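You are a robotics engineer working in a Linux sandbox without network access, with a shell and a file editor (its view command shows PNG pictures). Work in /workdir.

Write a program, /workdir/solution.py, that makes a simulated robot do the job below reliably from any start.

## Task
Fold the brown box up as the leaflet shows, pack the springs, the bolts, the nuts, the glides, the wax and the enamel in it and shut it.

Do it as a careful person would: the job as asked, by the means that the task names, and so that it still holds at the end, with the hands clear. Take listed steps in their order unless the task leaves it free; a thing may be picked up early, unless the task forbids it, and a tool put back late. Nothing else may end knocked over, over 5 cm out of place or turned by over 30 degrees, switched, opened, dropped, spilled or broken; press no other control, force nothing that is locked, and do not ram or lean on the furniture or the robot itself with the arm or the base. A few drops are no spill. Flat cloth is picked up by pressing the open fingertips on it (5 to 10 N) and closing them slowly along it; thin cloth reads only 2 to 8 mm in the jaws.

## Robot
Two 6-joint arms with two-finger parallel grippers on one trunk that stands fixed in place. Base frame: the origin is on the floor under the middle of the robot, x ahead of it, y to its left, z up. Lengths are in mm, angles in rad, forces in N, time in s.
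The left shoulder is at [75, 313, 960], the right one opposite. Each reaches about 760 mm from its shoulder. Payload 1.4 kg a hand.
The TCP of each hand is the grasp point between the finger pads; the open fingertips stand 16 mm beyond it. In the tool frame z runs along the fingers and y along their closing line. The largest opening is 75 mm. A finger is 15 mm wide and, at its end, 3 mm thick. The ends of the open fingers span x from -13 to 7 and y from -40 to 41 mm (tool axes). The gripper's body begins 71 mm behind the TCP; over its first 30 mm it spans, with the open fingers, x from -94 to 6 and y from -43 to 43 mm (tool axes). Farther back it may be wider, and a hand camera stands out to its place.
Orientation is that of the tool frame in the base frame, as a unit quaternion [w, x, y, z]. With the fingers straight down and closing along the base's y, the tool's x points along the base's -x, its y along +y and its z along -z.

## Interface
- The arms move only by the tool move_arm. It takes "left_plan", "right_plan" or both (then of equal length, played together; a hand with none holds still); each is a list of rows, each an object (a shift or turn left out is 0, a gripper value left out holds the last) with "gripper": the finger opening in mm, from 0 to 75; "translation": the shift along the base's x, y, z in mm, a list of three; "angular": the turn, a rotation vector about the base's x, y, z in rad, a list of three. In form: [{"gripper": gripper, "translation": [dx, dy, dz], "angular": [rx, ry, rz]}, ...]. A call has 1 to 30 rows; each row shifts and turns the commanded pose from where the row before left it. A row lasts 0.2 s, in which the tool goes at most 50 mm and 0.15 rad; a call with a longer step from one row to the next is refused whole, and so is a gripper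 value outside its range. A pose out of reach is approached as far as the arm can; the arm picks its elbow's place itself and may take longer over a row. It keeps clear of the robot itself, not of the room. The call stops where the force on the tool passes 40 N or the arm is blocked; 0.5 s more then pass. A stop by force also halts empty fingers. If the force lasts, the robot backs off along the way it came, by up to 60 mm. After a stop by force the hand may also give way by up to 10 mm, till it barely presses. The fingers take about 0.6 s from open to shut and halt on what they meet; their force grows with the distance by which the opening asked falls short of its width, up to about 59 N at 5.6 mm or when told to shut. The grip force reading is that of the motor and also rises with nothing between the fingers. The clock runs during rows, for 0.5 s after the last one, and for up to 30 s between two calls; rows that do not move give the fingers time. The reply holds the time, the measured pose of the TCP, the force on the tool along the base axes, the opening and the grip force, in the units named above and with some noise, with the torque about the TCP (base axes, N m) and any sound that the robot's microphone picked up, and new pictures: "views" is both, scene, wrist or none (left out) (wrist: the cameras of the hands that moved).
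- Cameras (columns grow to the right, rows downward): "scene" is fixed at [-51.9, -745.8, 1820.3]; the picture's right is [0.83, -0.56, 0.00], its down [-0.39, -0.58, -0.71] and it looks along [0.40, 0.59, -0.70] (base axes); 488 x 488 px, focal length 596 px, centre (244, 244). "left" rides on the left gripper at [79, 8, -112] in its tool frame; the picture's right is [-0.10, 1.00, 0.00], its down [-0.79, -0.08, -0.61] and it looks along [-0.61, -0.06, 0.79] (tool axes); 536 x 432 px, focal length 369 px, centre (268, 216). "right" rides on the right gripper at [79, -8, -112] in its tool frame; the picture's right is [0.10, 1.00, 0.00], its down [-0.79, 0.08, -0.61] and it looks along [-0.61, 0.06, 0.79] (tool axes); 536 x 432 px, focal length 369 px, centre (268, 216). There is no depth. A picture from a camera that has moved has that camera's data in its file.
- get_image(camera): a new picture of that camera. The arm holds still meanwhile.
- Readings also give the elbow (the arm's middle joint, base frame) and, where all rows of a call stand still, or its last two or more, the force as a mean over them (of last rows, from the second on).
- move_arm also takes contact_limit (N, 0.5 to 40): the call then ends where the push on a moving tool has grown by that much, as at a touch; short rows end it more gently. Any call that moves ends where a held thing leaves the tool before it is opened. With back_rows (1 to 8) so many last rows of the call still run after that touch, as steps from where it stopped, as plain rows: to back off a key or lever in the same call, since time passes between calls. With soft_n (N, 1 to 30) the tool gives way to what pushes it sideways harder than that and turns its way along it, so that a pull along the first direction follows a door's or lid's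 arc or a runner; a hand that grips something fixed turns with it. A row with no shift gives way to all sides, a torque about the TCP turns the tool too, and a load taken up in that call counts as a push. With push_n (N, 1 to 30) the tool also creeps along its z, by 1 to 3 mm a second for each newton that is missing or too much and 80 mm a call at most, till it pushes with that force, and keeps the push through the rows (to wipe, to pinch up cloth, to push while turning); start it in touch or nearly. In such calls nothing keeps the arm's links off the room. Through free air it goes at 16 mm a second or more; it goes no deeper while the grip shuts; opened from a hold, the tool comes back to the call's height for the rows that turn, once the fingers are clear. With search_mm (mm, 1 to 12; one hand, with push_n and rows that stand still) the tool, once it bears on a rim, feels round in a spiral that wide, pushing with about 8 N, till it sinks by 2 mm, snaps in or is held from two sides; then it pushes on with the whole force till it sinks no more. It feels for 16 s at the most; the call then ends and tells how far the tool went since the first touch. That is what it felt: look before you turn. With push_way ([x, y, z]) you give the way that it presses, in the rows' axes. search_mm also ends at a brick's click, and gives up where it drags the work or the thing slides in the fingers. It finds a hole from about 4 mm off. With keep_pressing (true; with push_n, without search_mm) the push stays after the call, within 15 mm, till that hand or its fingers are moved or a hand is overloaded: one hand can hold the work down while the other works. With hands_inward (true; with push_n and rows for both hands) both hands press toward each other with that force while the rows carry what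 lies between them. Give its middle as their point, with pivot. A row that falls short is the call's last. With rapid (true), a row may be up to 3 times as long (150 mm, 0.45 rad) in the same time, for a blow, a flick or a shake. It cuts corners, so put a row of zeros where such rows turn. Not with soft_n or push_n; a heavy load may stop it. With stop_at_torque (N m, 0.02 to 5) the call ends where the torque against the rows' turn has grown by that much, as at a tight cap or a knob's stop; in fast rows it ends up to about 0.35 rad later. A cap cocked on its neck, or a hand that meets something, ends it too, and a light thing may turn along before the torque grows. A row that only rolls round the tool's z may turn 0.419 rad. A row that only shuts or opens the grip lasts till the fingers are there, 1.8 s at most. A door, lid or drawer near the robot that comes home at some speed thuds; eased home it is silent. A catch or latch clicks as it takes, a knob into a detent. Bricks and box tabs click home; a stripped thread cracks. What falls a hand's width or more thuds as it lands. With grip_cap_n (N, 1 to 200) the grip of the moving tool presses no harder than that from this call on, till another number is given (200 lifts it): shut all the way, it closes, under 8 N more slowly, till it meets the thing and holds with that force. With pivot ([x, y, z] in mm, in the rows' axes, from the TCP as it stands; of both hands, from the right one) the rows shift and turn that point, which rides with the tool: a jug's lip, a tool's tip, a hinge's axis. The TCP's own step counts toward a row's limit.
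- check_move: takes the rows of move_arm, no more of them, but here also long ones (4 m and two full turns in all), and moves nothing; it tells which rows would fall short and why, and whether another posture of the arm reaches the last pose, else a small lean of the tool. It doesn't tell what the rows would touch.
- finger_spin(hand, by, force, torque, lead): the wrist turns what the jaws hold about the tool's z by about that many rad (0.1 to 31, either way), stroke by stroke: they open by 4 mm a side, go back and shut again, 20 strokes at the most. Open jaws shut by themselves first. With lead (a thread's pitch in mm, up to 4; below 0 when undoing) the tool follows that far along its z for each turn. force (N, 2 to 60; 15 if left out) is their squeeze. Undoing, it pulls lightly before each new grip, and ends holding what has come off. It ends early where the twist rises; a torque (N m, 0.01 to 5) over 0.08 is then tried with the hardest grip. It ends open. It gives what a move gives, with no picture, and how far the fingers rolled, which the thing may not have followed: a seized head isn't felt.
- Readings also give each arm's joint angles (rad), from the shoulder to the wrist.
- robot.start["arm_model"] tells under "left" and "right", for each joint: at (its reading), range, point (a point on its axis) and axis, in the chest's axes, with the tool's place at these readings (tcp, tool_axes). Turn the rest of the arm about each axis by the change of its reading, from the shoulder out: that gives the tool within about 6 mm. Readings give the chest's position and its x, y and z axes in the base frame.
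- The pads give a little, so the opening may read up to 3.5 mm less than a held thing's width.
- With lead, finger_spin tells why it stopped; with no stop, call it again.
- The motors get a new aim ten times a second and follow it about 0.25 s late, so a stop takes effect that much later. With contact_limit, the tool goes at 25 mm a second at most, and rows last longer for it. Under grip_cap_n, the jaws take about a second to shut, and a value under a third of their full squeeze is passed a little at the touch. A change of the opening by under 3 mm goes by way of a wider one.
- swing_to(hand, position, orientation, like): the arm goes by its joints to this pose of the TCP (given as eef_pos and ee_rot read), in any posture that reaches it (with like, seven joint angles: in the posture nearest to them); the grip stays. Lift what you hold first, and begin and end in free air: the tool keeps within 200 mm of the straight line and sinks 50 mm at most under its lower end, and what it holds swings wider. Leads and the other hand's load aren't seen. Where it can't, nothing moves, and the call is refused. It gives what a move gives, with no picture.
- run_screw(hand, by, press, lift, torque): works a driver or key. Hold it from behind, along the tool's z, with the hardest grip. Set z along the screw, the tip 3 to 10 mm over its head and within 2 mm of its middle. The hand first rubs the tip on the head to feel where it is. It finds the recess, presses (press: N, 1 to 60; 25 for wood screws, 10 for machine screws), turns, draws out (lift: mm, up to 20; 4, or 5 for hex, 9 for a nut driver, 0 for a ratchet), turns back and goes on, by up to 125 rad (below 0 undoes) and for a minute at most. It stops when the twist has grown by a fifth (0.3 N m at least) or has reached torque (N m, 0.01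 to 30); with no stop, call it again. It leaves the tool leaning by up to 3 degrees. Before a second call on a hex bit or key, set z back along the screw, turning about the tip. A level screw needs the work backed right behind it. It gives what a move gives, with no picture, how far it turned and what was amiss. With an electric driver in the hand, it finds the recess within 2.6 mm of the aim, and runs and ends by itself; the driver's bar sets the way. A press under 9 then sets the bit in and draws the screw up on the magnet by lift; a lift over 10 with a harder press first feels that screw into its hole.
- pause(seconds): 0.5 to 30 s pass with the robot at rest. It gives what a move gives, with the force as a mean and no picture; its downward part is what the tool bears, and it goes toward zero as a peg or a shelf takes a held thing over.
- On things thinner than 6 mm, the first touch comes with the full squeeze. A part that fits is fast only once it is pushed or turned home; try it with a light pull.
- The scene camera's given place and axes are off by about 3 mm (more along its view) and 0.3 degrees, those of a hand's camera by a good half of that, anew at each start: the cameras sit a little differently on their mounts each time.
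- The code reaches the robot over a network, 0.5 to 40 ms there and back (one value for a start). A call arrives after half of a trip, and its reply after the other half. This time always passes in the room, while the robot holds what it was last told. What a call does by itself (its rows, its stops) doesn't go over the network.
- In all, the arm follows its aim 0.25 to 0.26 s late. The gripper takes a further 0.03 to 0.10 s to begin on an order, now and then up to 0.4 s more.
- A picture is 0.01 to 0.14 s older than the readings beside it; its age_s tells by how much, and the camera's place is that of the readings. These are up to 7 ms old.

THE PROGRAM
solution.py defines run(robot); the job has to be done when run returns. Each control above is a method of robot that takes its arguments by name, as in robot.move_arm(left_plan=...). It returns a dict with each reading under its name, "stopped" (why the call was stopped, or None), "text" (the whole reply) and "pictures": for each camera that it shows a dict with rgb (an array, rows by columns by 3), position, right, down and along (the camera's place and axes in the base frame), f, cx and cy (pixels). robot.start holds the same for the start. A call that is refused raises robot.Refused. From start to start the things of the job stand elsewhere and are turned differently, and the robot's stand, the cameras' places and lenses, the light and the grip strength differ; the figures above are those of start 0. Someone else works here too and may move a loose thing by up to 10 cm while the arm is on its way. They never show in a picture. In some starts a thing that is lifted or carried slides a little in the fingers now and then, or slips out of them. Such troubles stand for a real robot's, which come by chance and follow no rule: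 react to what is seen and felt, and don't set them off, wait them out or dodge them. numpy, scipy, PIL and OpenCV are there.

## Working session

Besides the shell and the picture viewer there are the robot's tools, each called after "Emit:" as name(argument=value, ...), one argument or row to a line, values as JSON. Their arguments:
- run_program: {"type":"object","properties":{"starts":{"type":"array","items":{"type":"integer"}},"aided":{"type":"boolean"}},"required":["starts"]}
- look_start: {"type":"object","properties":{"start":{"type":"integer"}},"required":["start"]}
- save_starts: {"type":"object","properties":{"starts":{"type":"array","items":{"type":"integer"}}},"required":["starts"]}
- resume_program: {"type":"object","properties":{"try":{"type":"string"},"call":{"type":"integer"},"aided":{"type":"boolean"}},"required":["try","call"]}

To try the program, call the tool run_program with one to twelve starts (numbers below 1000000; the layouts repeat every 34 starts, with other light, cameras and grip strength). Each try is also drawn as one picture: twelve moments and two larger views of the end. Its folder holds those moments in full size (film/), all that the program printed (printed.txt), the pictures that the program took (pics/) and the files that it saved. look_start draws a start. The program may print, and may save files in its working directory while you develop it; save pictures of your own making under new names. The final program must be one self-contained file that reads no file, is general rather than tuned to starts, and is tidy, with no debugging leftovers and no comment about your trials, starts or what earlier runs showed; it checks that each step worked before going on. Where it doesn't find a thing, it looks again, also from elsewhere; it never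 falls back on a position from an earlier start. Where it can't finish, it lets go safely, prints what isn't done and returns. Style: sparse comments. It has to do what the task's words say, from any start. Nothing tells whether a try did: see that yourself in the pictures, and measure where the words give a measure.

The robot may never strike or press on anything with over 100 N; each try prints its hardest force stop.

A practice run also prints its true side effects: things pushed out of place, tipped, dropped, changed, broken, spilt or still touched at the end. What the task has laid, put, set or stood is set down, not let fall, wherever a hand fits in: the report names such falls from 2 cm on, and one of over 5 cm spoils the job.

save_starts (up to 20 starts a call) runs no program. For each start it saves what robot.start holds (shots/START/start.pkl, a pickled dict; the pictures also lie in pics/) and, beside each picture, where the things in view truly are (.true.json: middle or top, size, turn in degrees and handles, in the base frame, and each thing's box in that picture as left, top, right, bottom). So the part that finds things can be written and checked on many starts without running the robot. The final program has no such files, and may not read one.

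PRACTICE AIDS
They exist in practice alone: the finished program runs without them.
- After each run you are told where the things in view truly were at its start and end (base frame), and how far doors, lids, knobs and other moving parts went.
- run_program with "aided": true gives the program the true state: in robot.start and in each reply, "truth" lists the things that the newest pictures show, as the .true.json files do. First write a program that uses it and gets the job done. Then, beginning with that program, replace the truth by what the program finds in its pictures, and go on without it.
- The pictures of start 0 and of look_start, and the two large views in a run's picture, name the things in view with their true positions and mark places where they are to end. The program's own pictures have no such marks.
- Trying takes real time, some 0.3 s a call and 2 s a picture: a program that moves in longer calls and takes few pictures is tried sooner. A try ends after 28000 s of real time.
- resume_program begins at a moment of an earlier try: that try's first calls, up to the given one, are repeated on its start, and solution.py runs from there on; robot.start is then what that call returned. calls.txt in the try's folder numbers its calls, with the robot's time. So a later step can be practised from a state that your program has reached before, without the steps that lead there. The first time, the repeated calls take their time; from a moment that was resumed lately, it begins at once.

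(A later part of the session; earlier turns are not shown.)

```bash
cd /workdir/dev; cat kin.py state.py rig3.py box.py
```

```text
import re
from copy import copy

import numpy as np
import cv2
from scipy.ndimage import gaussian_filter1d as smooth
from scipy.optimize import least_squares
from scipy.spatial.distance import cdist
from scipy.spatial.transform import Rotation as Rot

DOWN = np.diag([-1.0, 1.0, -1.0])
LIMITS = np.array([[-2.58, 3.02], [-1.535, 2.059], [0.035, 3.054], [-1.535, 1.535], [0.035, 3.106], [-2.059, 2.059]])
UPPER, FORE, FORE_BEND, WRIST = 264.0, 252.3, 0.2403, 74.0
TCP_OFF = np.array([44.0, 0.0, 166.4])
SIGN = {'left': 1.0, 'right': -1.0}


def vec(*a):
    return np.array(a, float)


def turn(v):
    return cv2.Rodrigues(np.asarray(v, float))[0]


def log(R):
    return Rot.from_matrix(R).as_rotvec()


def rx(a): return turn([a, 0, 0])
def ry(a): return turn([0, a, 0])
def rz(a): return turn([0, 0, a])


def quat(q):
    return Rot.from_quat([q[1], q[2], q[3], q[0]]).as_matrix()


def chain(side, q):
    """Joint points, joint axes, TCP and tool axes for six joint angles."""
    s = SIGN[side]
    A = rz(-s * q[0])
    up, out, n = A[:, 2], A[:, 0], A[:, 1]
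    p1 = vec(60, 300 * s, 960)
    p2 = p1 + 20 * out
    p3 = p2 + UPPER * (np.sin(q[1]) * out + np.cos(q[1]) * up)
    a = q[1] + q[2] - FORE_BEND
    p4 = p3 + FORE * (np.sin(a) * out + np.cos(a) * up)
    B = A @ ry(q[1] + q[2] + q[3])
    p5 = p4 + WRIST * B[:, 2]
    C = B @ rx(-s * (q[4] - np.pi / 2))
    R = C @ rz(-s * q[5])
    axes = np.array([-s * up, n, n, n, -s * B[:, 0], -s * C[:, 2]])
    return np.array([p1, p2, p3, p4, p5, p5]), axes, p5 + R @ TCP_OFF, R


def fk(side, q):
    return chain(side, q)[2:]


def ik(side, p, R):
    """Joint angles for a tool pose and the margin (rad) to the nearest limit; below 0 it is out of reach."""
    s = SIGN[side]
    w = p - R @ TCP_OFF - vec(60, 300 * s, 960)
    az = np.arctan2(w[1], w[0])
    A = rz(az)
    z = A.T @ R[:, 2]
    pitch = np.arctan2(z[0], z[2]) % (2 * np.pi)
    yaw = -np.arcsin(np.clip(z[1], -1, 1))
    M = (A @ ry(pitch) @ rx(yaw)).T @ R
    r = np.hypot(w[0], w[1]) - 20 - WRIST * np.sin(pitch)
    h = w[2] - WRIST * np.cos(pitch)
    d = np.hypot(r, h)
    bend = np.arccos(np.clip((d * d - UPPER ** 2 - FORE ** 2) / (2 * UPPER * FORE), -1, 1))
    q2 = np.arctan2(r, h) - np.arctan2(FORE * np.sin(bend), UPPER + FORE * np.cos(bend))
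    q3 = bend + FORE_BEND
    q = vec(-s * az, q2, q3, pitch - q2 - q3, np.pi / 2 - s * yaw, -s * np.arctan2(M[1, 0], M[0, 0]))
    margin = min((q - LIMITS[:, 0]).min(), (LIMITS[:, 1] - q).min(), (UPPER + FORE - 6 - d) / 150)
    return q, margin

STATE = None


FLEX = vec(0, 0.03, 0.11, 0.33, 0.53, 0)
PLAY = vec(0, 0.11, 0.15, 0.14, 0.12, 0)
MASSES = vec(1.2, 1.0, 0.45, 0.4, 0.7) * 9.81e-3
STIFF = vec(200, 330, 300, 12, 12, 9)
STICK = np.radians([.13, .25, .2, .5, .42, .55])
TIP = vec(0, 0, 16)
UP = vec(0, 0, 1)
OTHER = {'left': 'right', 'right': 'left'}


class Trouble(Exception):
    pass


def true_pose(side, q, x, load=0):
    """Where the tool truly is, given joint readings, the arm's calibration x and outside torques."""
    pts, axes, p, R = chain(side, q)
    cs = np.array([(pts[1] + pts[2]) / 2, (pts[2] + pts[3]) / 2, (pts[3] + pts[4]) / 2, pts[4] + R[:, 2] * 20, pts[4] + R @ vec(5, 0, 70)])
    t = np.zeros(6)
    for j in range(1, 6):
        d = MASSES[j - 1:] @ (cs[j - 1:] - pts[j])
        t[j] = d[0] * axes[j][1] - d[1] * axes[j][0]
    t = t - load
    p, R = fk(side, q + np.radians(x[:6] + FLEX * t + PLAY * np.tanh(t / .05)))
    B = turn(np.radians(x[9:12]))
    o = vec(60, 300 * SIGN[side], 920)
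    return B @ (p - o) + o + x[6:9], B @ R


def unit(v):
    return np.asarray(v, float) / np.linalg.norm(v)


def aim(z, x):
    z = unit(z)
    x = unit(vec(*x) - z * (z @ x))
    return np.array([x, np.cross(z, x), z]).T


def swivel(axis, deg):
    return turn(np.asarray(axis) * np.radians(deg))


def level(deg):
    return vec(np.cos(np.radians(deg)), np.sin(np.radians(deg)), 0)


class Way:
    """A hand's goal: the tool point `at` lies at p, with axes R, and pushes with `force`."""

    def __init__(self, p, R, grip=None, force=(0, 0, 0), at=TIP):
        self.p, self.R, self.grip, self.force, self.at = vec(*p), R, grip, vec(*force), vec(*at)

    def but(self, **kw):
        return Way(**{**self.__dict__, **kw})

    def by(self, d):
        return self.but(p=self.p + d)

    def slack(self):
        return self.but(force=(0, 0, 0))

    def tcp(self):
        return self.p - self.R @ self.at


class Rig:
    """Both arms, moved in a working frame with origin o and axes F."""

    def __init__(self, robot):
        self.robot = robot
        self.last = robot.start
        self.cal = {s: np.zeros(18) for s in SIGN}
        self.o, self.F = vec(0, 0, 0), np.eye(3)
        self.cmd = {s: self.read(s) for s in SIGN}
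        self.aim = {s: self.q(s) for s in SIGN}
        self.drag = {s: np.zeros(6) for s in SIGN}
        self.goal = {}
        self.sounds, self.slipped = [], False

    def read(self, s):
        return vec(*self.last[s + '_eef_pos']), quat(self.last[s + '_ee_rot'])

    def q(self, s):
        return np.delete(self.last[s + '_joint angles'], 2)

    def balls(self, s):
        return arm_balls(s, self.q(s), self.last[s + '_grip_width'])

    def strain(self, s):
        return STIFF * (ik(s, *self.cmd[s])[0] - ik(s, *self.read(s))[0] - self.drag[s])

    def here(self, s, at=TIP, loaded=False):
        q = self.q(s)
        p, R = true_pose(s, q, self.cal[s], self.strain(s) if loaded else 0)
        p = p + self.read(s)[0] - fk(s, q)[0]
        return Way(self.F.T @ (p + R @ at - self.o), self.F.T @ R, at=at)

    def push(self, s, at=TIP):
        """The force that the tool exerts, from how far the joints trail their aims."""
        pts, axes, p, R = chain(s, self.q(s))
        doubt = STIFF * np.maximum(STICK, .004)
        J = np.cross(axes, p + R @ at - pts) / 1000
        return self.F.T @ np.linalg.lstsq(J / doubt[:, None], self.strain(s) / doubt, rcond=None)[0]

    def joints(self, s, w, rounds=3):
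        """Joint readings at which the hand is truly at w, the torques for its push, and the margin of reach."""
        R = self.F @ w.R
        p = self.F @ w.tcp() + self.o
        pr, Rr = p, R
        for _ in range(rounds):
            q = ik(s, pr, Rr)[0]
            pts, axes, p0, R0 = chain(s, q)
            tau = (np.cross(p0 + R0 @ w.at - pts, self.F @ w.force) * axes).sum(1) / 1000
            pt, Rt = true_pose(s, q, self.cal[s], tau)
            pr, Rr = p - (pt - p0), R0 @ Rt.T @ R
        q, m = ik(s, pr, Rr)
        return q, tau, m

    def command(self, s, w):
        q, tau, m = self.joints(s, w)
        if m < 0:
            print('  REACH', s, w.p, np.degrees(q), round(m, 2))
        if w is not self.goal.get(s):
            self.drag[s] = np.clip(self.drag[s] + 4 * (q - self.aim[s]), -STICK, STICK)
        self.aim[s], self.goal[s] = q, w
        return fk(s, q + tau / STIFF + self.drag[s])

    def guard(self, stations):
        """Refuses a move on which the arms would come too near each other."""
        now = {s: self.q(s) for s in SIGN}
        least = min(10, ball_gap(*[arm_balls(s, now[s]) for s in SIGN]) - 3)
        for station in stations:
            then = {**now, **{s: self.joints(s, w, 1)[0] for s, w in station.items()}}
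            for k in (.33, .67, 1):
                if ball_gap(*[arm_balls(s, now[s] + k * (then[s] - now[s])) for s in SIGN]) < least:
                    raise Trouble('the arms would meet')
            now = then

    def go(self, goals, step=35, rot=.12, rest=0, views='none', **kw):
        """Moves the hands through their lists of ways; False if the move ended early."""
        goals = {s: g if isinstance(g, list) else [g] for s, g in goals.items()}
        plans, passed = {s: [] for s in goals}, {s: [self.cmd[s]] for s in goals}
        count = max(len(g) for g in goals.values())
        self.guard([{s: g[min(k, len(g) - 1)] for s, g in goals.items()} for k in range(count)])
        for k in range(count):
            legs = {}
            for s, g in goals.items():
                w = g[min(k, len(g) - 1)]
                p, R = self.command(s, w)
                legs[s] = p - self.cmd[s][0], log(R @ self.cmd[s][1].T), w.grip
                self.cmd[s] = p, R
            n = int(max(1, *[np.ceil(max(np.linalg.norm(d) / step, np.linalg.norm(a) / rot)) for d, a, _ in legs.values()]))
            for s, (d, a, grip) in legs.items():
                row = {'translation': (d / n).tolist(), 'angular': (a / n).tolist()}
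                plans[s] += [row if grip is None else {**row, 'gripper': float(grip)}] * n
                p, R = passed[s][-1]
                passed[s] += [(p + d * (j + 1) / n, turn(a * (j + 1) / n) @ R) for j in range(n)]
        n = len(plans[s]) + rest
        for i in range(0, n, 30):
            rows = {s + '_plan': (p + [{}] * rest)[i:i + 30] for s, p in plans.items()}
            self.note(self.robot.move_arm(**rows, views=views if i + 30 >= n else 'none', **kw))
            short = [k for k in self.last if 'out of reach' in k]
            if self.last['stopped'] or short:
                print('  STOP', (self.last['stopped'] or '')[:70], [(k, self.last[k]) for k in short])
                self.slipped = 'held thing' in (self.last['stopped'] or '')
                done = i + int(re.search(r'row (\d+)', self.last['stopped'])[1]) if self.slipped else 0
                for s in SIGN:
                    self.pin(s, passed[s][min(done, len(passed[s]) - 1)] if self.slipped and s in goals else self.read(s))
                return False
        return True

    def note(self, reply):
        self.last = reply
        self.sounds += re.findall('[a-z]+', str(reply.get('heard', '')))

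    def pin(self, s, pose):
        """A stop leaves the commanded pose unknown; a swing to a stated pose close by settles it."""
        for p, R in (pose, self.read(s), (self.read(s)[0] + 3 * UP, self.read(s)[1])):
            try:
                self.note(self.robot.swing_to(hand=s, position=p.tolist(), orientation=np.roll(Rot.from_matrix(R).as_quat(), 1).tolist(), like=self.last[s + '_joint angles']))
            except self.robot.Refused as e:
                print('  refused', s, e)
                continue
            if not self.last['stopped']:
                self.cmd[s] = p, R
                return
        self.cmd[s] = self.read(s)

    def reach(self, s, ways, tol=1., **kw):
        """Goes to a pose in free air and works off what joint friction leaves."""
        ok = self.go({s: ways}, rest=3, **kw)
        w = self.goal[s]
        for _ in range(3):
            if not ok or abs(w.p - self.here(s, w.at).p).max() < tol:
                break
            e = self.aim[s] - ik(s, *self.read(s))[0]
            fresh = np.where(e * self.drag[s] > 0, self.drag[s] + e, np.sign(e) * STICK * .8)
            self.drag[s] = np.where(abs(e) > vec(1, 1, 1.5, 2.5, 2.5, 5) * 1e-3, fresh, self.drag[s])
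            ok = self.go({s: w}, rest=2)
        return ok

    def snap(self, hands, views):
        self.note(self.robot.move_arm(**{s + '_plan': [{}] for s in hands}, views=views))

    def wait(self, seconds):
        self.note(self.robot.pause(seconds=seconds))

    def show(self, label, s):
        g = self.goal[s]
        h = self.here(s, g.at, True)
        print(f'{self.robot.n} {label} {s[0]} at', h.p, 'err', h.p - g.p, np.degrees(log(h.R @ g.R.T)), 'push', self.push(s, g.at))


def both_halves(half):
    return half + [(-x, y) for x, y in half[::-1]]


def blank():
    """name: parent, hinge point, outward direction and outline, as the blank lies flat."""
    parts = {'base': (None, (0, 0), (0, 1), both_halves([(101.6, -96.6), (101.6, 96.3)])),
             'front': ('base', (0, 96.3), (0, 1), both_halves([(101, 96.3), (101, 149.5)])),
             'top': ('front', (0, 149.5), (0, 1), both_halves([(98.5, 149.5), (98, 156.3)])),
             'inner': ('top', (0, 156.3), (0, 1), both_halves([(97.8, 156.3), (96.8, 206.3)])),
             'back': ('base', (0, -96.6), (0, -1), both_halves([(101, -149.7), (101, -96.6)])),
             'lid': ('back', (0, -149.7), (0, -1), both_halves([(97, -332.5), (97, -149.7)])),
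             'flap': ('lid', (0, -332.5), (0, -1), both_halves([(81, -378), (92, -332.5)]))}
    for side, m in (('near', -1), ('far', 1)):
        def mirrored(points, n=1):
            return [(m * x, n * y) for x, y in points][::m * n]
        parts[side] = ('base', (m * 101.6, 0), (m, 0), mirrored([(101.6, -93.3), (154.7, -93.3), (154.7, 93.3), (101.6, 93.3)]))
        for end, n in (('front', 1), ('back', -1)):
            parts[f'{side} {end} ear'] = (side, (m * 128, n * 93.3), (0, n), mirrored([(104, 93.3), (152.8, 93.3), (152.8, 132), (142.3, 153.1), (104, 153.1)], n))
        parts[side + ' wing'] = ('lid', (m * 97, -255), (m, 0), mirrored([(97, -325.8), (142.3, -310), (142.4, -204), (122.8, -176.5), (108, -163), (97, -156)]))
    return {k: (p, vec(*h, 1.5), vec(*u, 0), np.array(o, float)) for k, (p, h, u, o) in parts.items()}


PARTS = blank()


def frames(angles):
    """Each panel's rotation and shift from the flat blank, for crease angles in degrees."""
    out = {}
    for name, (parent, hinge, u, _) in PARTS.items():
        if parent is None:
            out[name] = np.eye(3), np.zeros(3)
        else:
            R, t = out[parent]
            Q = swivel(np.cross(u, UP), angles[name])
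            out[name] = R @ Q, R @ (hinge - Q @ hinge) + t
    return out


def crease(angles, name):
    """A crease's middle, its flap's direction when unfolded, and the direction that the flap first moves in."""
    parent, hinge, u, _ = PARTS[name]
    R, t = frames(angles)[parent]
    return R @ hinge + t, R @ u, R @ UP


def span(name):
    _, hinge, u, outline = PARTS[name]
    return ((outline - hinge[:2]) @ u[:2]).max()


def grid(xs, ys, zs):
    return np.stack(np.meshgrid(xs, ys, zs), -1).reshape(-1, 3)


FINGER_RIBS = ((16, -6, 3), (6, -16, 5), (-6, -28, 7.5), (-18, -40, 10), (-30, -52, 14), (-45, -82, 20), (-60, -92, 25))
FINGER = np.array([(x, y, z) for z, back, thick in FINGER_RIBS for x in np.linspace(back, 6, 2 + int(-back / 22)) for y in (0, thick)])
PALM = np.r_[grid(np.linspace(-94, 6, 6), np.linspace(-45, 45, 5), (-71, -101)),
             [(-44 + 36 * np.cos(a), 36 * np.sin(a), z) for a in np.arange(8) * np.pi / 4 for z in (-122, -144)],
             grid((25, 48), (0,), (-110,)), grid((67, 99), (-22, 0, 22), (-102, -134))]
HAND_BALLS = np.array([(-6, 0, 0, 18), (-22, 0, -38, 30), (-62, 0, -55, 32), (-44, 0, -125, 42), (35, 0, -110, 14), (60, 0, -114, 14), (83, 0, -118, 24)]
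                      + [(x, y, -85, 33) for x in (-20, -68) for y in (-20, 20)])


def hand_cloud(grip):
    f = FINGER + (0, (grip or 0) / 2, 0)
    f[:, 1] = np.minimum(f[:, 1], 52)
    return np.r_[f, f * (1, -1, 1), PALM]


def arm_balls(side, q, grip=0):
    """Balls (x, y, z, radius) that cover an arm."""
    (_, shoulder, elbow, wrist, roll, _), axes, p, R = chain(side, q)
    across, motor = axes[1], axes[4] * SIGN[side]
    along = turn(across * FORE_BEND) @ unit(wrist - elbow)
    balls = [(*shoulder + (elbow - shoulder) * k, 34) for k in (.4, .55, .7, .85)]
    balls += [(*p + across * k, 36) for p in (elbow, (elbow + wrist - along * 170) / 2, wrist - along * 170) for k in (-20, 20)]
    balls += [(*wrist - along * k, 34) for k in (35, 70, 105, 140)]
    balls += [(*wrist, 42), (*(wrist + roll) / 2 + motor * 30, 40)] + [(*roll + motor * k, 37) for k in (0, 35, 70)]
    hand = HAND_BALLS + (0, 0, 0, (grip or 0) / 3) * (HAND_BALLS[:, 2:3] > -60)
    return np.r_[balls, np.c_[hand[:, :3] @ R.T + p, hand[:, 3]]]


def ball_gap(a, b):
    return (cdist(a[:, :3], b[:, :3]) - a[:, 3:] - b[:, 3]).min()


def panel_gap(points, placed, skip=()):
    gap = 1e3
    for name, (R, t) in placed.items():
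        if name not in skip:
            outline = PARTS[name][3]
            P = (points - t) @ R
            d = np.maximum(np.maximum((*outline.min(0), 0) - P, P - (*outline.max(0), 3)), 0)
            gap = min(gap, np.sqrt((d * d).sum(1).min()))
    return gap


def finger_skin():
    z, back, thick = np.array(FINGER_RIBS[::-1], float).T
    return np.array([(x, y, h) for h in np.arange(16, -50, -2.) for x in np.linspace(np.interp(h, z, back), 6, 5) for y in (0, np.interp(h, z, thick))])


SKIN = finger_skin()


def within(outline, P):
    edge = np.roll(outline, -1, 0) - outline
    side = edge[:, 0] * (P[:, 1, None] - outline[:, 1]) - edge[:, 1] * (P[:, 0, None] - outline[:, 0])
    return (side >= 0).all(1) | (side <= 0).all(1)


def touching(placed, name, spot, R, force, face=1, grip=0):
    """The way in which a hand, a fingertip over a spot of the flat blank, bears on that panel's outer (1) or inner (-1) face."""
    Q, t = placed[name]
    skin, tip = np.r_[SKIN, SKIN * (1, -1, 1)], TIP
    if grip:
        finger = np.sign(R[2, 1])
        skin, tip = (SKIN + (0, grip / 2, 0)) * (1, finger, 1), TIP + (0, finger * grip / 2, 0)
    P = (skin - tip) @ R.T @ Q + (*spot, 0)
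    k = np.argmax(np.where(within(PARTS[name][3], P), P[:, 2] * face, -1e3))
    return Way(Q @ (*P[k, :2], 1.5 - 1.5 * face) + t, R, grip, Q[:, 2] * face * force, skin[k])
```

```bash
cd /workdir/dev; cat see.py items.py
```

```text
CUT, FOLD, BOARD = range(3)
BOARD_TOP = 751.
BOARD_OUTLINE = np.array(both_halves([(170, -511.6), (170, 347.3)]))
NAMES = list(PARTS)
PARENT = np.array([NAMES.index(PARTS[n][0] or n) for n in NAMES])
MOVES = np.linalg.matrix_power(np.eye(len(NAMES)) + np.eye(len(NAMES))[PARENT], 4) > 0


def edge_samples(step=8):
    """Points along the blank's cut edges and creases and the board's rim: place, tangent, outward normal, panel, kind."""
    rows = []

    def on_crease(a, b, name):
        _, hinge, u, _ = PARTS[name]
        return name != 'base' and abs((np.array([a, b]) - hinge[:2]) @ u[:2]).max() < .1

    for k, (name, outline) in enumerate([(n, PARTS[n][3]) for n in NAMES] + [(None, BOARD_OUTLINE)]):
        for a, b in zip(outline, np.roll(outline, -1, 0)):
            if name and any(on_crease(a, b, n) for n in NAMES if PARTS[n][0] == name):
                continue
            kind = BOARD if not name else FOLD if on_crease(a, b, name) else CUT
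            t, n = unit(b - a), int(np.linalg.norm(b - a) / step)
            rows += [(*a + (b - a) * (j + .5) / n, 1.5 * bool(name), *t, 0, t[1], -t[0], 0, k * bool(name), kind) for j in range(n)]
    rows = np.array(rows)
    return rows[:, :3], rows[:, 3:6], rows[:, 6:9], rows[:, 9].astype(int), rows[:, 10].astype(int)


EDGE_P, EDGE_T, EDGE_N, EDGE_PANEL, EDGE_KIND = edge_samples()


def dot(a, b):
    return (a * b).sum(-1)


class View:
    """A picture with its camera's place c and axes R in the base frame, known to within `doubt` (mm, degrees)."""

    def __init__(self, picture, c, R, doubt, arms=(), solids=()):
        self.rgb, self.c, self.R, self.doubt = picture['rgb'], c, R, doubt
        self.f, self.centre = picture['f'], vec(picture['cx'], picture['cy']) - .5
        light = np.log(self.rgb.astype(np.float32) + 8)
        red, yellow = [c - np.percentile(c[::4, ::4], 15) for c in (light[..., 0] - light[..., 1], light[..., 1] - light[..., 2])]
        self.tint = cv2.blur(np.dstack([red, yellow]), (3, 3))
        self.arms = np.zeros(red.shape, np.uint8)
        for balls in arms:
            uv, depth = self.project(balls[:, :3])
            for (u, v), z, r in zip(uv, depth, balls[:, 3]):
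                if z > 2 * r:
                    cv2.circle(self.arms, (int(u), int(v)), int(self.f * r / z * .9), 1, -1)
        for points in solids:
            cv2.fillConvexPoly(self.arms, cv2.convexHull(self.project(points)[0].astype(np.int32)), 1)
        dark = (self.rgb.max(2) < 105) & (np.linalg.norm(self.tint, axis=2) < .3)
        hidden = cv2.dilate(cv2.morphologyEx(dark.astype(np.uint8), cv2.MORPH_OPEN, np.ones((5, 5))), np.ones((7, 7))) | self.arms
        self.planes = np.dstack([light.mean(2), red, yellow + red / 2, hidden]).astype(np.float32)

    def project(self, P):
        d = (P - self.c) @ self.R
        return self.centre + self.f * d[..., :2] / np.maximum(d[..., 2:], 1), d[..., 2]

    def slope(self, P):
        """Pixels per mm: how the pictures of points follow them."""
        d = (P - self.c) @ self.R
        z = np.maximum(d[:, 2], 1)[:, None, None]
        return self.f / z * (self.R.T[:2] - d[:, :2, None] * self.R[:, 2] / z)

    def on_level(self, uv, z):
        rays = np.c_[(uv - self.centre) / self.f, np.ones(len(uv))] @ self.R.T
        return self.c + rays * (z - self.c[2]) / np.minimum(rays[:, 2:], -.05)

    def inside(self, uv, margin=3):
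        return ((uv > margin) & (uv < vec(*self.rgb.shape[1::-1]) - 1 - margin)).all(-1)

    def sample(self, uv):
        uv = uv.astype(np.float32)
        return cv2.remap(self.planes, uv[..., 0], uv[..., 1], cv2.INTER_LINEAR, borderMode=cv2.BORDER_CONSTANT, borderValue=(4, 0, 0, 1))


def covered(placed, P, eye):
    """Whether a panel stands between each point and the eye."""
    hit = np.zeros(len(P), bool)
    length = np.linalg.norm(eye - P, axis=1)
    for name, (Q, t) in placed.items():
        a, b = (P - t) @ Q, (eye - t) @ Q
        k = (1.5 - a[:, 2]) / (b[2] - a[:, 2] + 1e-9)
        m = np.flatnonzero((k * length > 4) & (k < 1))
        hit[m] |= within(PARTS[name][3], a[m] + k[m, None] * (b - a[m]))
    return hit


class Edges:
    """The model's visible edges in one view, and how edge-like the picture is up to `half` pixels to either side."""

    def __init__(self, view, o, F, angles, chosen, half):
        placed = frames(angles)
        Qs, ts = [np.array([placed[n][i] for n in NAMES]) for i in (0, 1)]
        k = np.flatnonzero(chosen)
        panel, kind = EDGE_PANEL[k], EDGE_KIND[k]
        P, T, N = [np.einsum('nij,nj->ni', Qs[panel], a[k]) for a in (EDGE_P, EDGE_T, EDGE_N)]
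        P += ts[panel]
        eye = F.T @ (view.c - o)
        up, under = Qs[panel, :, 2], Qs[PARENT[panel], :, 2]
        face = np.sign(dot(eye - P, up))
        cut_face = (kind == CUT) & (dot(eye - P, N) > 0)
        bend = dot(up, under)
        inner = (face > 0) & (dot(eye - P, under) > 0)
        corner = (up + under) * np.where(inner, 1.5 / (1.001 + bend), -1.5 / np.sqrt(2.001 + 2 * bend))[:, None]
        P += corner * (kind == FOLD)[:, None] + up * (1.5 * face * ((kind == CUT) & ~cut_face))[:, None]
        uv, depth = view.project(P @ F.T + o)
        m = np.flatnonzero(view.inside(uv) & (depth > 60))
        m = m[~covered(placed, P[m], eye)]
        slope = view.slope(P[m] @ F.T + o) @ F
        along = np.einsum('nij,nj->ni', slope, T[m])
        stride = np.linalg.norm(along, axis=1)
        along /= stride[:, None]
        across = along[:, ::-1] * (1, -1)
        across *= np.sign(np.einsum('ni,nij,nj->n', across, slope, N[m]) + 1e-9)[:, None]
        self.view, self.index, self.P, self.uv, self.across, self.half = view, k[m], P[m], uv[m], across, half
        self.pull = np.einsum('ni,nij->nj', across, slope)
        self.weight = np.minimum(stride * .8, 1)
        self.joints = [(Qs[j] @ PARTS[n][1] + ts[j], Qs[j] @ np.cross(PARTS[n][2], UP)) for j, n in enumerate(NAMES)]
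        self.eye = eye
        self.score = np.zeros((len(m), 2 * half + 1))
        self.clear = np.zeros(len(m), bool)
        if len(m):
            width = abs(dot(self.pull, up[m])) * 3 * cut_face[m]
            self.measure(along, kind[m], width, (kind[m] == FOLD) & (bend[m] > .93), abs(dot(self.pull, N[m])))

    def measure(self, along, kind, width, flat, scale):
        pad = 10
        offsets = np.arange(-self.half - pad, self.half + pad + 1)
        line = self.uv[:, None] + offsets[:, None] * self.across[:, None]
        light, red, yellow, hidden = np.mean([self.view.sample(line + a * along[:, None]) for a in (-4, -2, 0, 2, 4)], 0).transpose(2, 0, 1)
        step = np.hypot(smooth(light, 1.1, 1, order=1) / .025, np.minimum(smooth(red, 1.3, 1, order=1), 0) / .012)
        step[kind == BOARD] = -smooth(yellow[kind == BOARD], 1.2, 1, order=1) / .04
        sizes = vec(1.2, 1.8, 2.7, 4)
        size = sizes[abs(np.log((scale[:, None] + .01) * 1.8 / sizes)).argmin(1)]
        for s in set(size[flat]):
            m = flat & (size == s)
            step[m] = smooth(light[m] - light[m].mean(1, keepdims=True), s, 1, order=2) * s * s / .015
        step = np.maximum(step, 0)
        hidden = smooth(hidden, 1.5, 1) > .02
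        step = (step / (1 + step) * ~hidden).astype(np.float32)
        rows, cols = np.mgrid[:len(step), pad:len(offsets) - pad].astype(np.float32)
        apart = np.where(width > .7, np.clip(width, 2.2, 14), 0)[:, None].astype(np.float32) / 2
        self.score = (cv2.remap(step, cols - apart, rows, cv2.INTER_LINEAR) + cv2.remap(step, cols + apart, rows, cv2.INTER_LINEAR)) / 2
        self.clear = ~hidden[:, pad + self.half]

    def box_rates(self):
        """Pixels by which each edge moves per mm or degree: the box's shift and turn, then each crease."""
        rates = np.array([dot(self.pull, np.cross(axis, self.P - hinge)) for hinge, axis in self.joints]).T * MOVES[EDGE_PANEL[self.index]]
        rates[:, 0] = np.cross(self.P, self.pull)[:, 2]
        return np.c_[self.pull[:, :2], np.radians(rates)]

    def camera_rates(self):
        return -np.c_[self.pull, np.radians(np.cross(self.P - self.eye, self.pull))]

    def peaks(self, window):
        """For each point the offset of the best edge within its window, and its weight."""
        offsets = np.arange(-self.half, self.half + 1)
        k = (self.score * np.exp(-.5 * (offsets / np.reshape(window, (-1, 1))) ** 2))[:, 1:-1].argmax(1) + 1
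        for _ in range(2):
            a, b, c = [self.score[np.arange(len(k)), k + j] for j in (-1, 0, 1)]
            k = np.clip(k + (c > b) - (a > b) * 1, 1, 2 * self.half - 1)
        a, b, c = [self.score[np.arange(len(k)), k + j] for j in (-1, 0, 1)]
        return offsets[k] + np.clip(.5 * (a - c) / np.minimum(a - 2 * b + c, -1e-6), -1, 1), self.weight * self.clear * np.clip(3 * b - .75, 0, 1)

    def support(self, shifts=None):
        """How well the picture bears the edges out, also for several sets of pixel shifts."""
        if shifts is None:
            return (self.weight * self.clear) @ (self.score.max(1) - .45)
        k = np.clip(np.rint(shifts).astype(int) + self.half, 0, 2 * self.half)
        return self.score[np.arange(len(self.score)), k] @ self.weight


def robust_step(rates, misses, weights, noise, prior, home):
    """A Gauss-Newton step that discounts outliers and is drawn toward `home`; also the covariance."""
    x = np.zeros(len(prior))
    for _ in range(5):
        w = weights / (noise ** 2 + (misses - rates @ x) ** 2)
        cover = np.linalg.inv(rates.T @ (rates * w[:, None]) + np.diag(prior ** -2.))
        x = cover @ (rates.T @ (w * misses) + home / prior ** 2)
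    return x, cover


def fit_camera(view, o, F, angles, sweep=0):
    """Moves a view's camera till the box and the board fit its picture. Gives the covariance and the number of edge points."""
    everything = EDGE_KIND >= 0
    if sweep:
        best, upright = (-1e9,), view.R
        for roll in np.arange(-sweep, sweep + .1, 1.5):
            view.R = upright @ rz(np.radians(roll))
            e = Edges(view, o, F, angles, everything, int(view.f * np.radians(sweep) * 2))
            e.score = smooth(e.score, 1.5, 1)
            e.score -= e.score.mean(1, keepdims=True)
            pans = grid(*[np.arange(-sweep, sweep + .1, .3)] * 2, (0,)) @ view.R.T
            support = e.support(pans @ F @ e.camera_rates()[:, 3:].T)
            best = max(best, (support.max(), turn(np.radians(pans[support.argmax()])) @ view.R), key=lambda b: b[0])
        view.R = best[1]
    moved = np.zeros(6)
    for half in (12, 9, 6, 4, 3, 3):
        e = Edges(view, o, F, angles, everything, half)
        misses, weights = e.peaks(half * .7)
        x, cover = robust_step(e.camera_rates(), misses, weights, half / 4 + .3, np.repeat((15, 5), 3), -moved)
        moved += x
        view.c, view.R = view.c + F @ x[:3], turn(F @ np.radians(x[3:])) @ view.R
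    return cover, weights[abs(misses) < 1.5].sum()


class Sighting:
    """The box's place and crease angles, fitted to some views from what they last were.

    loose names the creases that may have turned far, each with its range; the free ones may have turned a little."""

    def __init__(self, views, o, F, angles, loose, free, stray):
        self.views, self.o, self.F, self.angle = views, o, F, dict(angles)
        self.support = {}
        card = EDGE_KIND != BOARD
        waiting = [NAMES.index(name) for name in loose]
        self.slide(card & ~MOVES[EDGE_PANEL][:, waiting].any(1), stray)
        for name, (low, high) in loose.items():
            k = waiting.pop(0)
            own = card & MOVES[EDGE_PANEL, k] & ~MOVES[EDGE_PANEL][:, waiting].any(1) & ((EDGE_PANEL != k) | (EDGE_KIND == CUT))
            trials = np.arange(low, high + 1, 2.)
            support = vec(*[sum(e.support() for e in self.edges(own, 1, **{name: deg})) for deg in trials])
            k = (support - (abs(trials - angles[name]) / 40)).argmax()
            self.angle[name], self.support[name] = trials[k], support[k]
        self.refine(card, vec(3, 3, .7, *[4 if name in loose else 3 if name in free else .7 for name in NAMES[1:]]))

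    def edges(self, chosen, half, **changes):
        return [Edges(v, self.o, self.F, {**self.angle, **changes}, chosen, half) for v in self.views]

    def move(self, x):
        self.o, self.F = self.o + self.F @ (*x[:2], 0), self.F @ rz(np.radians(x[2]))

    def slide(self, chosen, stray):
        steps = np.linspace(-stray, stray, 21)
        trials = grid(steps, steps, steps[::4] / 8)
        support = -((trials / (stray, stray, stray / 8)) ** 2).sum(1) * 4
        for e in self.edges(chosen, int(3.5 * stray)):
            e.score = smooth(e.score, stray / 8, 1)
            support += e.support(trials @ e.box_rates()[:, :3].T)
        self.move(trials[support.argmax()])

    def refine(self, chosen, doubt):
        prior = np.concatenate([doubt] + [np.repeat(v.doubt, 3) for v in self.views])
        moved, cover = np.zeros(len(prior)), np.diag((prior / 2.5) ** 2)
        for _ in range(4):
            rates, misses, weights, noise = [], [], [], []
            for i, e in enumerate(self.edges(chosen, 12)):
                J = np.zeros((len(e.P), len(prior)))
                J[:, :len(doubt)] = e.box_rates()
                J[:, len(doubt) + 6 * i:][:, :6] = e.camera_rates()
                miss, weight = e.peaks(np.sqrt(6 + 3 * dot(J @ cover, J)))
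                rates, misses, weights, noise = rates + [J], misses + [miss], weights + [weight], noise + [np.sqrt(.6 + dot(e.pull, e.pull))]
            rates, misses, weights, noise = [np.concatenate(a) for a in (rates, misses, weights, noise)]
            x, cover = robust_step(rates, misses, weights, noise, prior, -moved)
            moved[:len(doubt)] += x[:len(doubt)] * np.r_[1, 1, 1, doubt[3:] > 1]
            self.move(x)
            for name, deg, room in zip(NAMES[1:], x[3:], doubt[3:]):
                self.angle[name] += deg * (room > 1)
        self.doubt = dict(zip(['x', 'y'] + NAMES, np.sqrt(np.diag(cover))))
        self.points = weights[abs(misses - rates @ x) < noise].sum()


def find_board(view):
    """The blank's origin and axes, from where a picture shows the packing board."""
    best = (-1,)
    low, high = BOARD_OUTLINE.min(0), BOARD_OUTLINE.max(0)
    size = np.rint((high - low) / 5).astype(int)[::-1]
    for yaw in np.arange(-12, 12.1, 1.5):
        F = rz(np.radians(yaw))
        P = grid(np.arange(-900, 900, 5.), np.arange(0, 1000, 5.), (BOARD_TOP,))[:, [1, 0, 2]].reshape(200, 360, 3) @ F.T
        _, _, yellow, hidden = view.sample(view.project(P)[0]).transpose(2, 0, 1)
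        seen = 1 - hidden
        inner, outer, wide = [[cv2.boxFilter(a, -1, tuple(size + k), normalize=False, borderType=cv2.BORDER_CONSTANT) for a in (yellow.clip(-.1, .6) * seen, seen)] for k in (-12, 0, 12)]
        score = (outer[0] - inner[0]) / (outer[1] - inner[1] + 300) - (wide[0] - outer[0] + 60) / (wide[1] - outer[1] + 300)
        best = max(best, (score.max(), P.reshape(-1, 3)[score.argmax()] - F @ (*(low + high) / 2, 0), F), key=lambda b: b[0])
    return best


def fingertip(rgb, guess):
    """The apex of the dark finger near a pixel, or nan where it doesn't stand out."""
    u, v = np.rint(guess).astype(int) - 22
    grey = cv2.resize(rgb[v:v + 45, u:u + 45].mean(2).astype(np.float32), None, fx=4, fy=4)
    dark, light = np.percentile(grey, 4), np.percentile(grey[:24], 10)
    labels = cv2.connectedComponents((grey < (dark + light) / 2).astype(np.uint8))[1]
    rows, cols = np.nonzero(labels == np.bincount(labels[-1], labels[-1] > 0).argmax())
    cap = cols[rows < rows.min() + 10]
    if light < dark + 50 or np.ptp(cap) > 48:
        return np.full(2, np.nan)
    return (vec(cap.mean(), rows.min() - .5) + .5) / 4 - .5 + (u, v)


ITEMS = {'springs': (100, 49, 16), 'bolts': (60, 36, 20), 'nuts': (42, 32, 19), 'glides': (56, 36, 20), 'wax': (40, 40, 19), 'enamel': (34, 34, 19)}
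# bearing, least strength and spread of each colour in the plane of log(R/G) and log(G/B)
HUES = {'bolts': (228, .18, .5), 'nuts': (84, .5, .17), 'glides': (138, .17, .55), 'wax': (6, .28, .35), 'enamel': (306, .15, .55)}
COMPASS = np.array([level(a)[:2] for a in range(0, 360, 15)])


def is_round(name):
    return ITEMS[name][0] == ITEMS[name][1]


def item_skin(name):
    half = vec(*ITEMS[name]) / 2
    if is_round(name):
        return np.array([(*xy * k, z) for xy in COMPASS for k, z in ((1, 1), (1, -1), (.5, -1))]) * half
    return grid(np.linspace(-1, 1, 9), np.linspace(-1, 1, 5), (-1, 1)) * half


ITEM_SKIN = {name: item_skin(name) for name in ITEMS}


class Item:
    """An item with its middle c and axes R."""

    def __init__(self, name, c, R):
        self.name, self.c, self.R, self.half = name, c, R, vec(*ITEMS[name]) / 2

    def skin(self):
        return ITEM_SKIN[self.name] @ self.R.T + self.c

    def into(self, o, F):
        return Item(self.name, F.T @ (self.c - o), F.T @ self.R)

    def out_of(self, o, F):
        return Item(self.name, F @ self.c + o, F @ self.R)

    def tilt(self):
        return np.degrees(np.arccos(min(1, abs(self.R[2, 2]))))

    def gaps(self, points):
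        P = abs((points - self.c) @ self.R)
        if is_round(self.name):
            P[:, 0], P[:, 1] = np.hypot(P[:, 0], P[:, 1]), 0
        P -= self.half
        return np.linalg.norm(np.maximum(P, 0), axis=1) + np.minimum(P.max(1), 0)


def ground(P, board, slope=3):
    """The height of the table or the board under points of the base frame."""
    o, F = board
    xy = ((P - o) @ F)[:, :2]
    outside = np.maximum(BOARD_OUTLINE.min(0) - xy, xy - BOARD_OUTLINE.max(0)).max(1)
    return BOARD_TOP - np.clip(outside * slope, 0, 11)


def item_mask(view, name):
    if name in HUES:
        bearing, least, spread = HUES[name]
        along, across = [view.tint @ level(bearing + k)[:2].astype(np.float32) for k in (0, 90)]
        mask = (along > least) & (abs(across) < along * spread)
    else:
        size = 2 * int(26 * view.f / (view.c[2] - BOARD_TOP)) + 1
        light = view.planes[..., 0].copy()
        mask = (cv2.morphologyEx(light, cv2.MORPH_BLACKHAT, np.ones((size, size))) > .45) & (view.tint.sum(2) < .25) & (light < np.percentile(light[::4, ::4], 75) - .5)
    mask = cv2.morphologyEx(mask.astype(np.uint8), cv2.MORPH_CLOSE, np.ones((3, 3)))
    return cv2.morphologyEx(mask, cv2.MORPH_OPEN, np.ones((3, 3)))


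def outlines(view, name, board):
    """Where a picture shows the item's colour in about its size: (place, picture outline, share of the expected area)."""
    length, width, height = ITEMS[name]
    blobs = []
    for contour in cv2.findContours(item_mask(view, name), cv2.RETR_EXTERNAL, cv2.CHAIN_APPROX_NONE)[0]:
        uv = contour[:, 0]
        P = view.on_level(uv, BOARD_TOP + 8)
        x, y, _ = (P.mean(0) - board[0]) @ board[1]
        if 10 < np.ptp(P, axis=0).max() < length * 1.5 + 25 and -260 < x < 330 and -760 < y < 560 and not view.arms[uv[:, 1], uv[:, 0]].mean() > .4:
            blobs.append((P.mean(0), uv))
    found = []
    for place, _ in blobs:
        uv = np.concatenate([b for p, b in blobs if np.linalg.norm(p - place) < length * .9])
        hull = cv2.convexHull(view.on_level(uv, BOARD_TOP + 8)[:, :2].astype(np.float32))
        moments = cv2.moments(hull)
        place = vec(moments['m10'], moments['m01'], (BOARD_TOP + 8) * moments['m00']) / max(moments['m00'], 1)
        slant = np.linalg.norm((view.c - place)[:2]) / (view.c - place)[2]
        share = moments['m00'] / (length * width * (.79 if is_round(name) else 1) + slant * height * (length + width) / 2)
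        if .5 < share < 1.5 and (name in HUES or labelled(view, place, uv)):
            found.append((place, uv, share))
    return found


def labelled(view, place, uv):
    """Whether the middle of a dark outline is light, as the springs' label is."""
    middle = view.sample(view.project(place + grid((-12, 0, 12), (-12, 0, 12), (6,)))[0][None])[0]
    return np.median(middle[:, 0]) > np.median(view.planes[uv[:, 1], uv[:, 0], 0]) + .5 and np.median(middle[:, 2]) < .35


def at_rest(name, p, R0, floor):
    """An item at p (x, y, turn) in the board's frame, on a level floor or, with None, leaning on the board's rim; and how far that is from possible."""
    R = rz(p[2] / 40) @ R0
    skin = ITEM_SKIN[name] @ R.T
    beyond = np.r_[BOARD_OUTLINE.min(0) - p[:2], p[:2] - BOARD_OUTLINE.max(0)]
    out, d = COMPASS[(12, 18, 0, 6)[beyond.argmax()]], beyond.max()
    extent, c = (skin[:, :2] @ out).max(), vec(*p[:2], (floor or 0) - skin[:, 2].min())
    if floor is not None:
        return c, R, max(0, extent - d - 2 if floor < 0 else d - 1)
    Q, rim = turn(vec(-out[1], out[0], 0) * np.arcsin(11 / max(d + extent, 14))), vec(*p[:2] - out * d, 0)
    return Q @ (c - rim) + rim, Q @ R, max(0, -d - 5, d - extent)


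def fit_item(name, sightings, board, floors=(0, None, -11)):
    """The resting pose whose silhouettes match (view, outline) pairs best, and the mismatch."""
    o, F = board
    bounds = []
    for view, uv in sightings:
        reach = uv @ COMPASS.T
        rim = uv[reach.argmax(0)]
        clear = view.inside(rim) & (view.sample((rim + 2 * COMPASS)[None])[0, :, 3] < (.5 if name in HUES else 2))
        clear &= cv2.dilate(view.arms, np.ones((7, 7)))[rim[:, 1], rim[:, 0]] == 0
        scale = np.linalg.norm(view.c - view.on_level(rim, BOARD_TOP).mean(0)) / view.f
        bounds.append((view, reach.max(0) + .3, clear / (.8 + .8 / scale)))
    view, uv = sightings[-1]
    (x, y), (a, b), yaw = cv2.minAreaRect(((view.on_level(uv, BOARD_TOP + 8) - o) @ F)[:, :2].astype(np.float32))

    def pose(p, R0, floor):
        c, R, wrong = at_rest(name, p[:3] + (x, y, 0), R0, floor)
        return Item(name, c + UP * p[3], turn((*p[4:] / 40, 0)) @ R).out_of(o, F), wrong

    def misses(p, R0, floor):
        item, wrong = pose(p, R0, floor)
        skin = item.skin()
        return np.concatenate([((v.project(skin)[0] @ COMPASS.T).max(0) - seen) * weight for v, seen, weight in bounds] + [p[2:] / (200, 1.2, 2, 2), [wrong / 1.5]])
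    headings = [rz(np.radians(yaw + 90 * (a < b) + k)) for k in (0, 60, 120)]
    starts = [(0, R0) for R0 in headings[:1 if is_round(name) else 3]] + [(5, R0 @ rx(np.pi / 2)) for R0 in headings[:3 if is_round(name) else 1]]
    fits = [(least_squares(misses, np.zeros(6), args=(R0, floor), loss='soft_l1', max_nfev=12, x_scale=3, ftol=1e-2), price, R0, floor)
            for price, R0 in starts for floor in floors if at_rest(name, vec(x, y, 0), R0, floor)[2] < 20 and not (price and floor is None)]
    fit, _, R0, floor = min(fits, key=lambda f: f[0].cost + f[1])
    return pose(fit.x, R0, floor)[0], fit.cost / max(sum((weight > 0).sum() for _, _, weight in bounds) - 6, .1)


def find_item(name, views, board):
    """The item that most of the views agree on, or None."""
    seen = [(place, view, uv, abs(share - 1)) for view in views for place, uv, share in outlines(view, name, board)]
    groups = [{id(view): (off, view, uv) for p, view, uv, off in sorted(seen, key=lambda a: -a[3]) if np.linalg.norm(p - place) < 25} for place, *_ in seen]
    tried = []
    for group in sorted(groups, key=lambda g: -sum(1 - off for off, _, _ in g.values())):
        sightings = [(view, uv) for _, view, uv in sorted(group.values(), key=lambda a: a[0])[3::-1]]
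        if len(tried) < 4 and not any(uv is other for other in tried for _, uv in sightings):
            item, misfit = fit_item(name, sightings, board)
            print('   fit', name, len(group), item.c, f'tilt {item.tilt():.0f} misfit {misfit:.2f}')  #D
            if misfit < 1.2:
                return item
            tried.append(sightings[-1][1])
```

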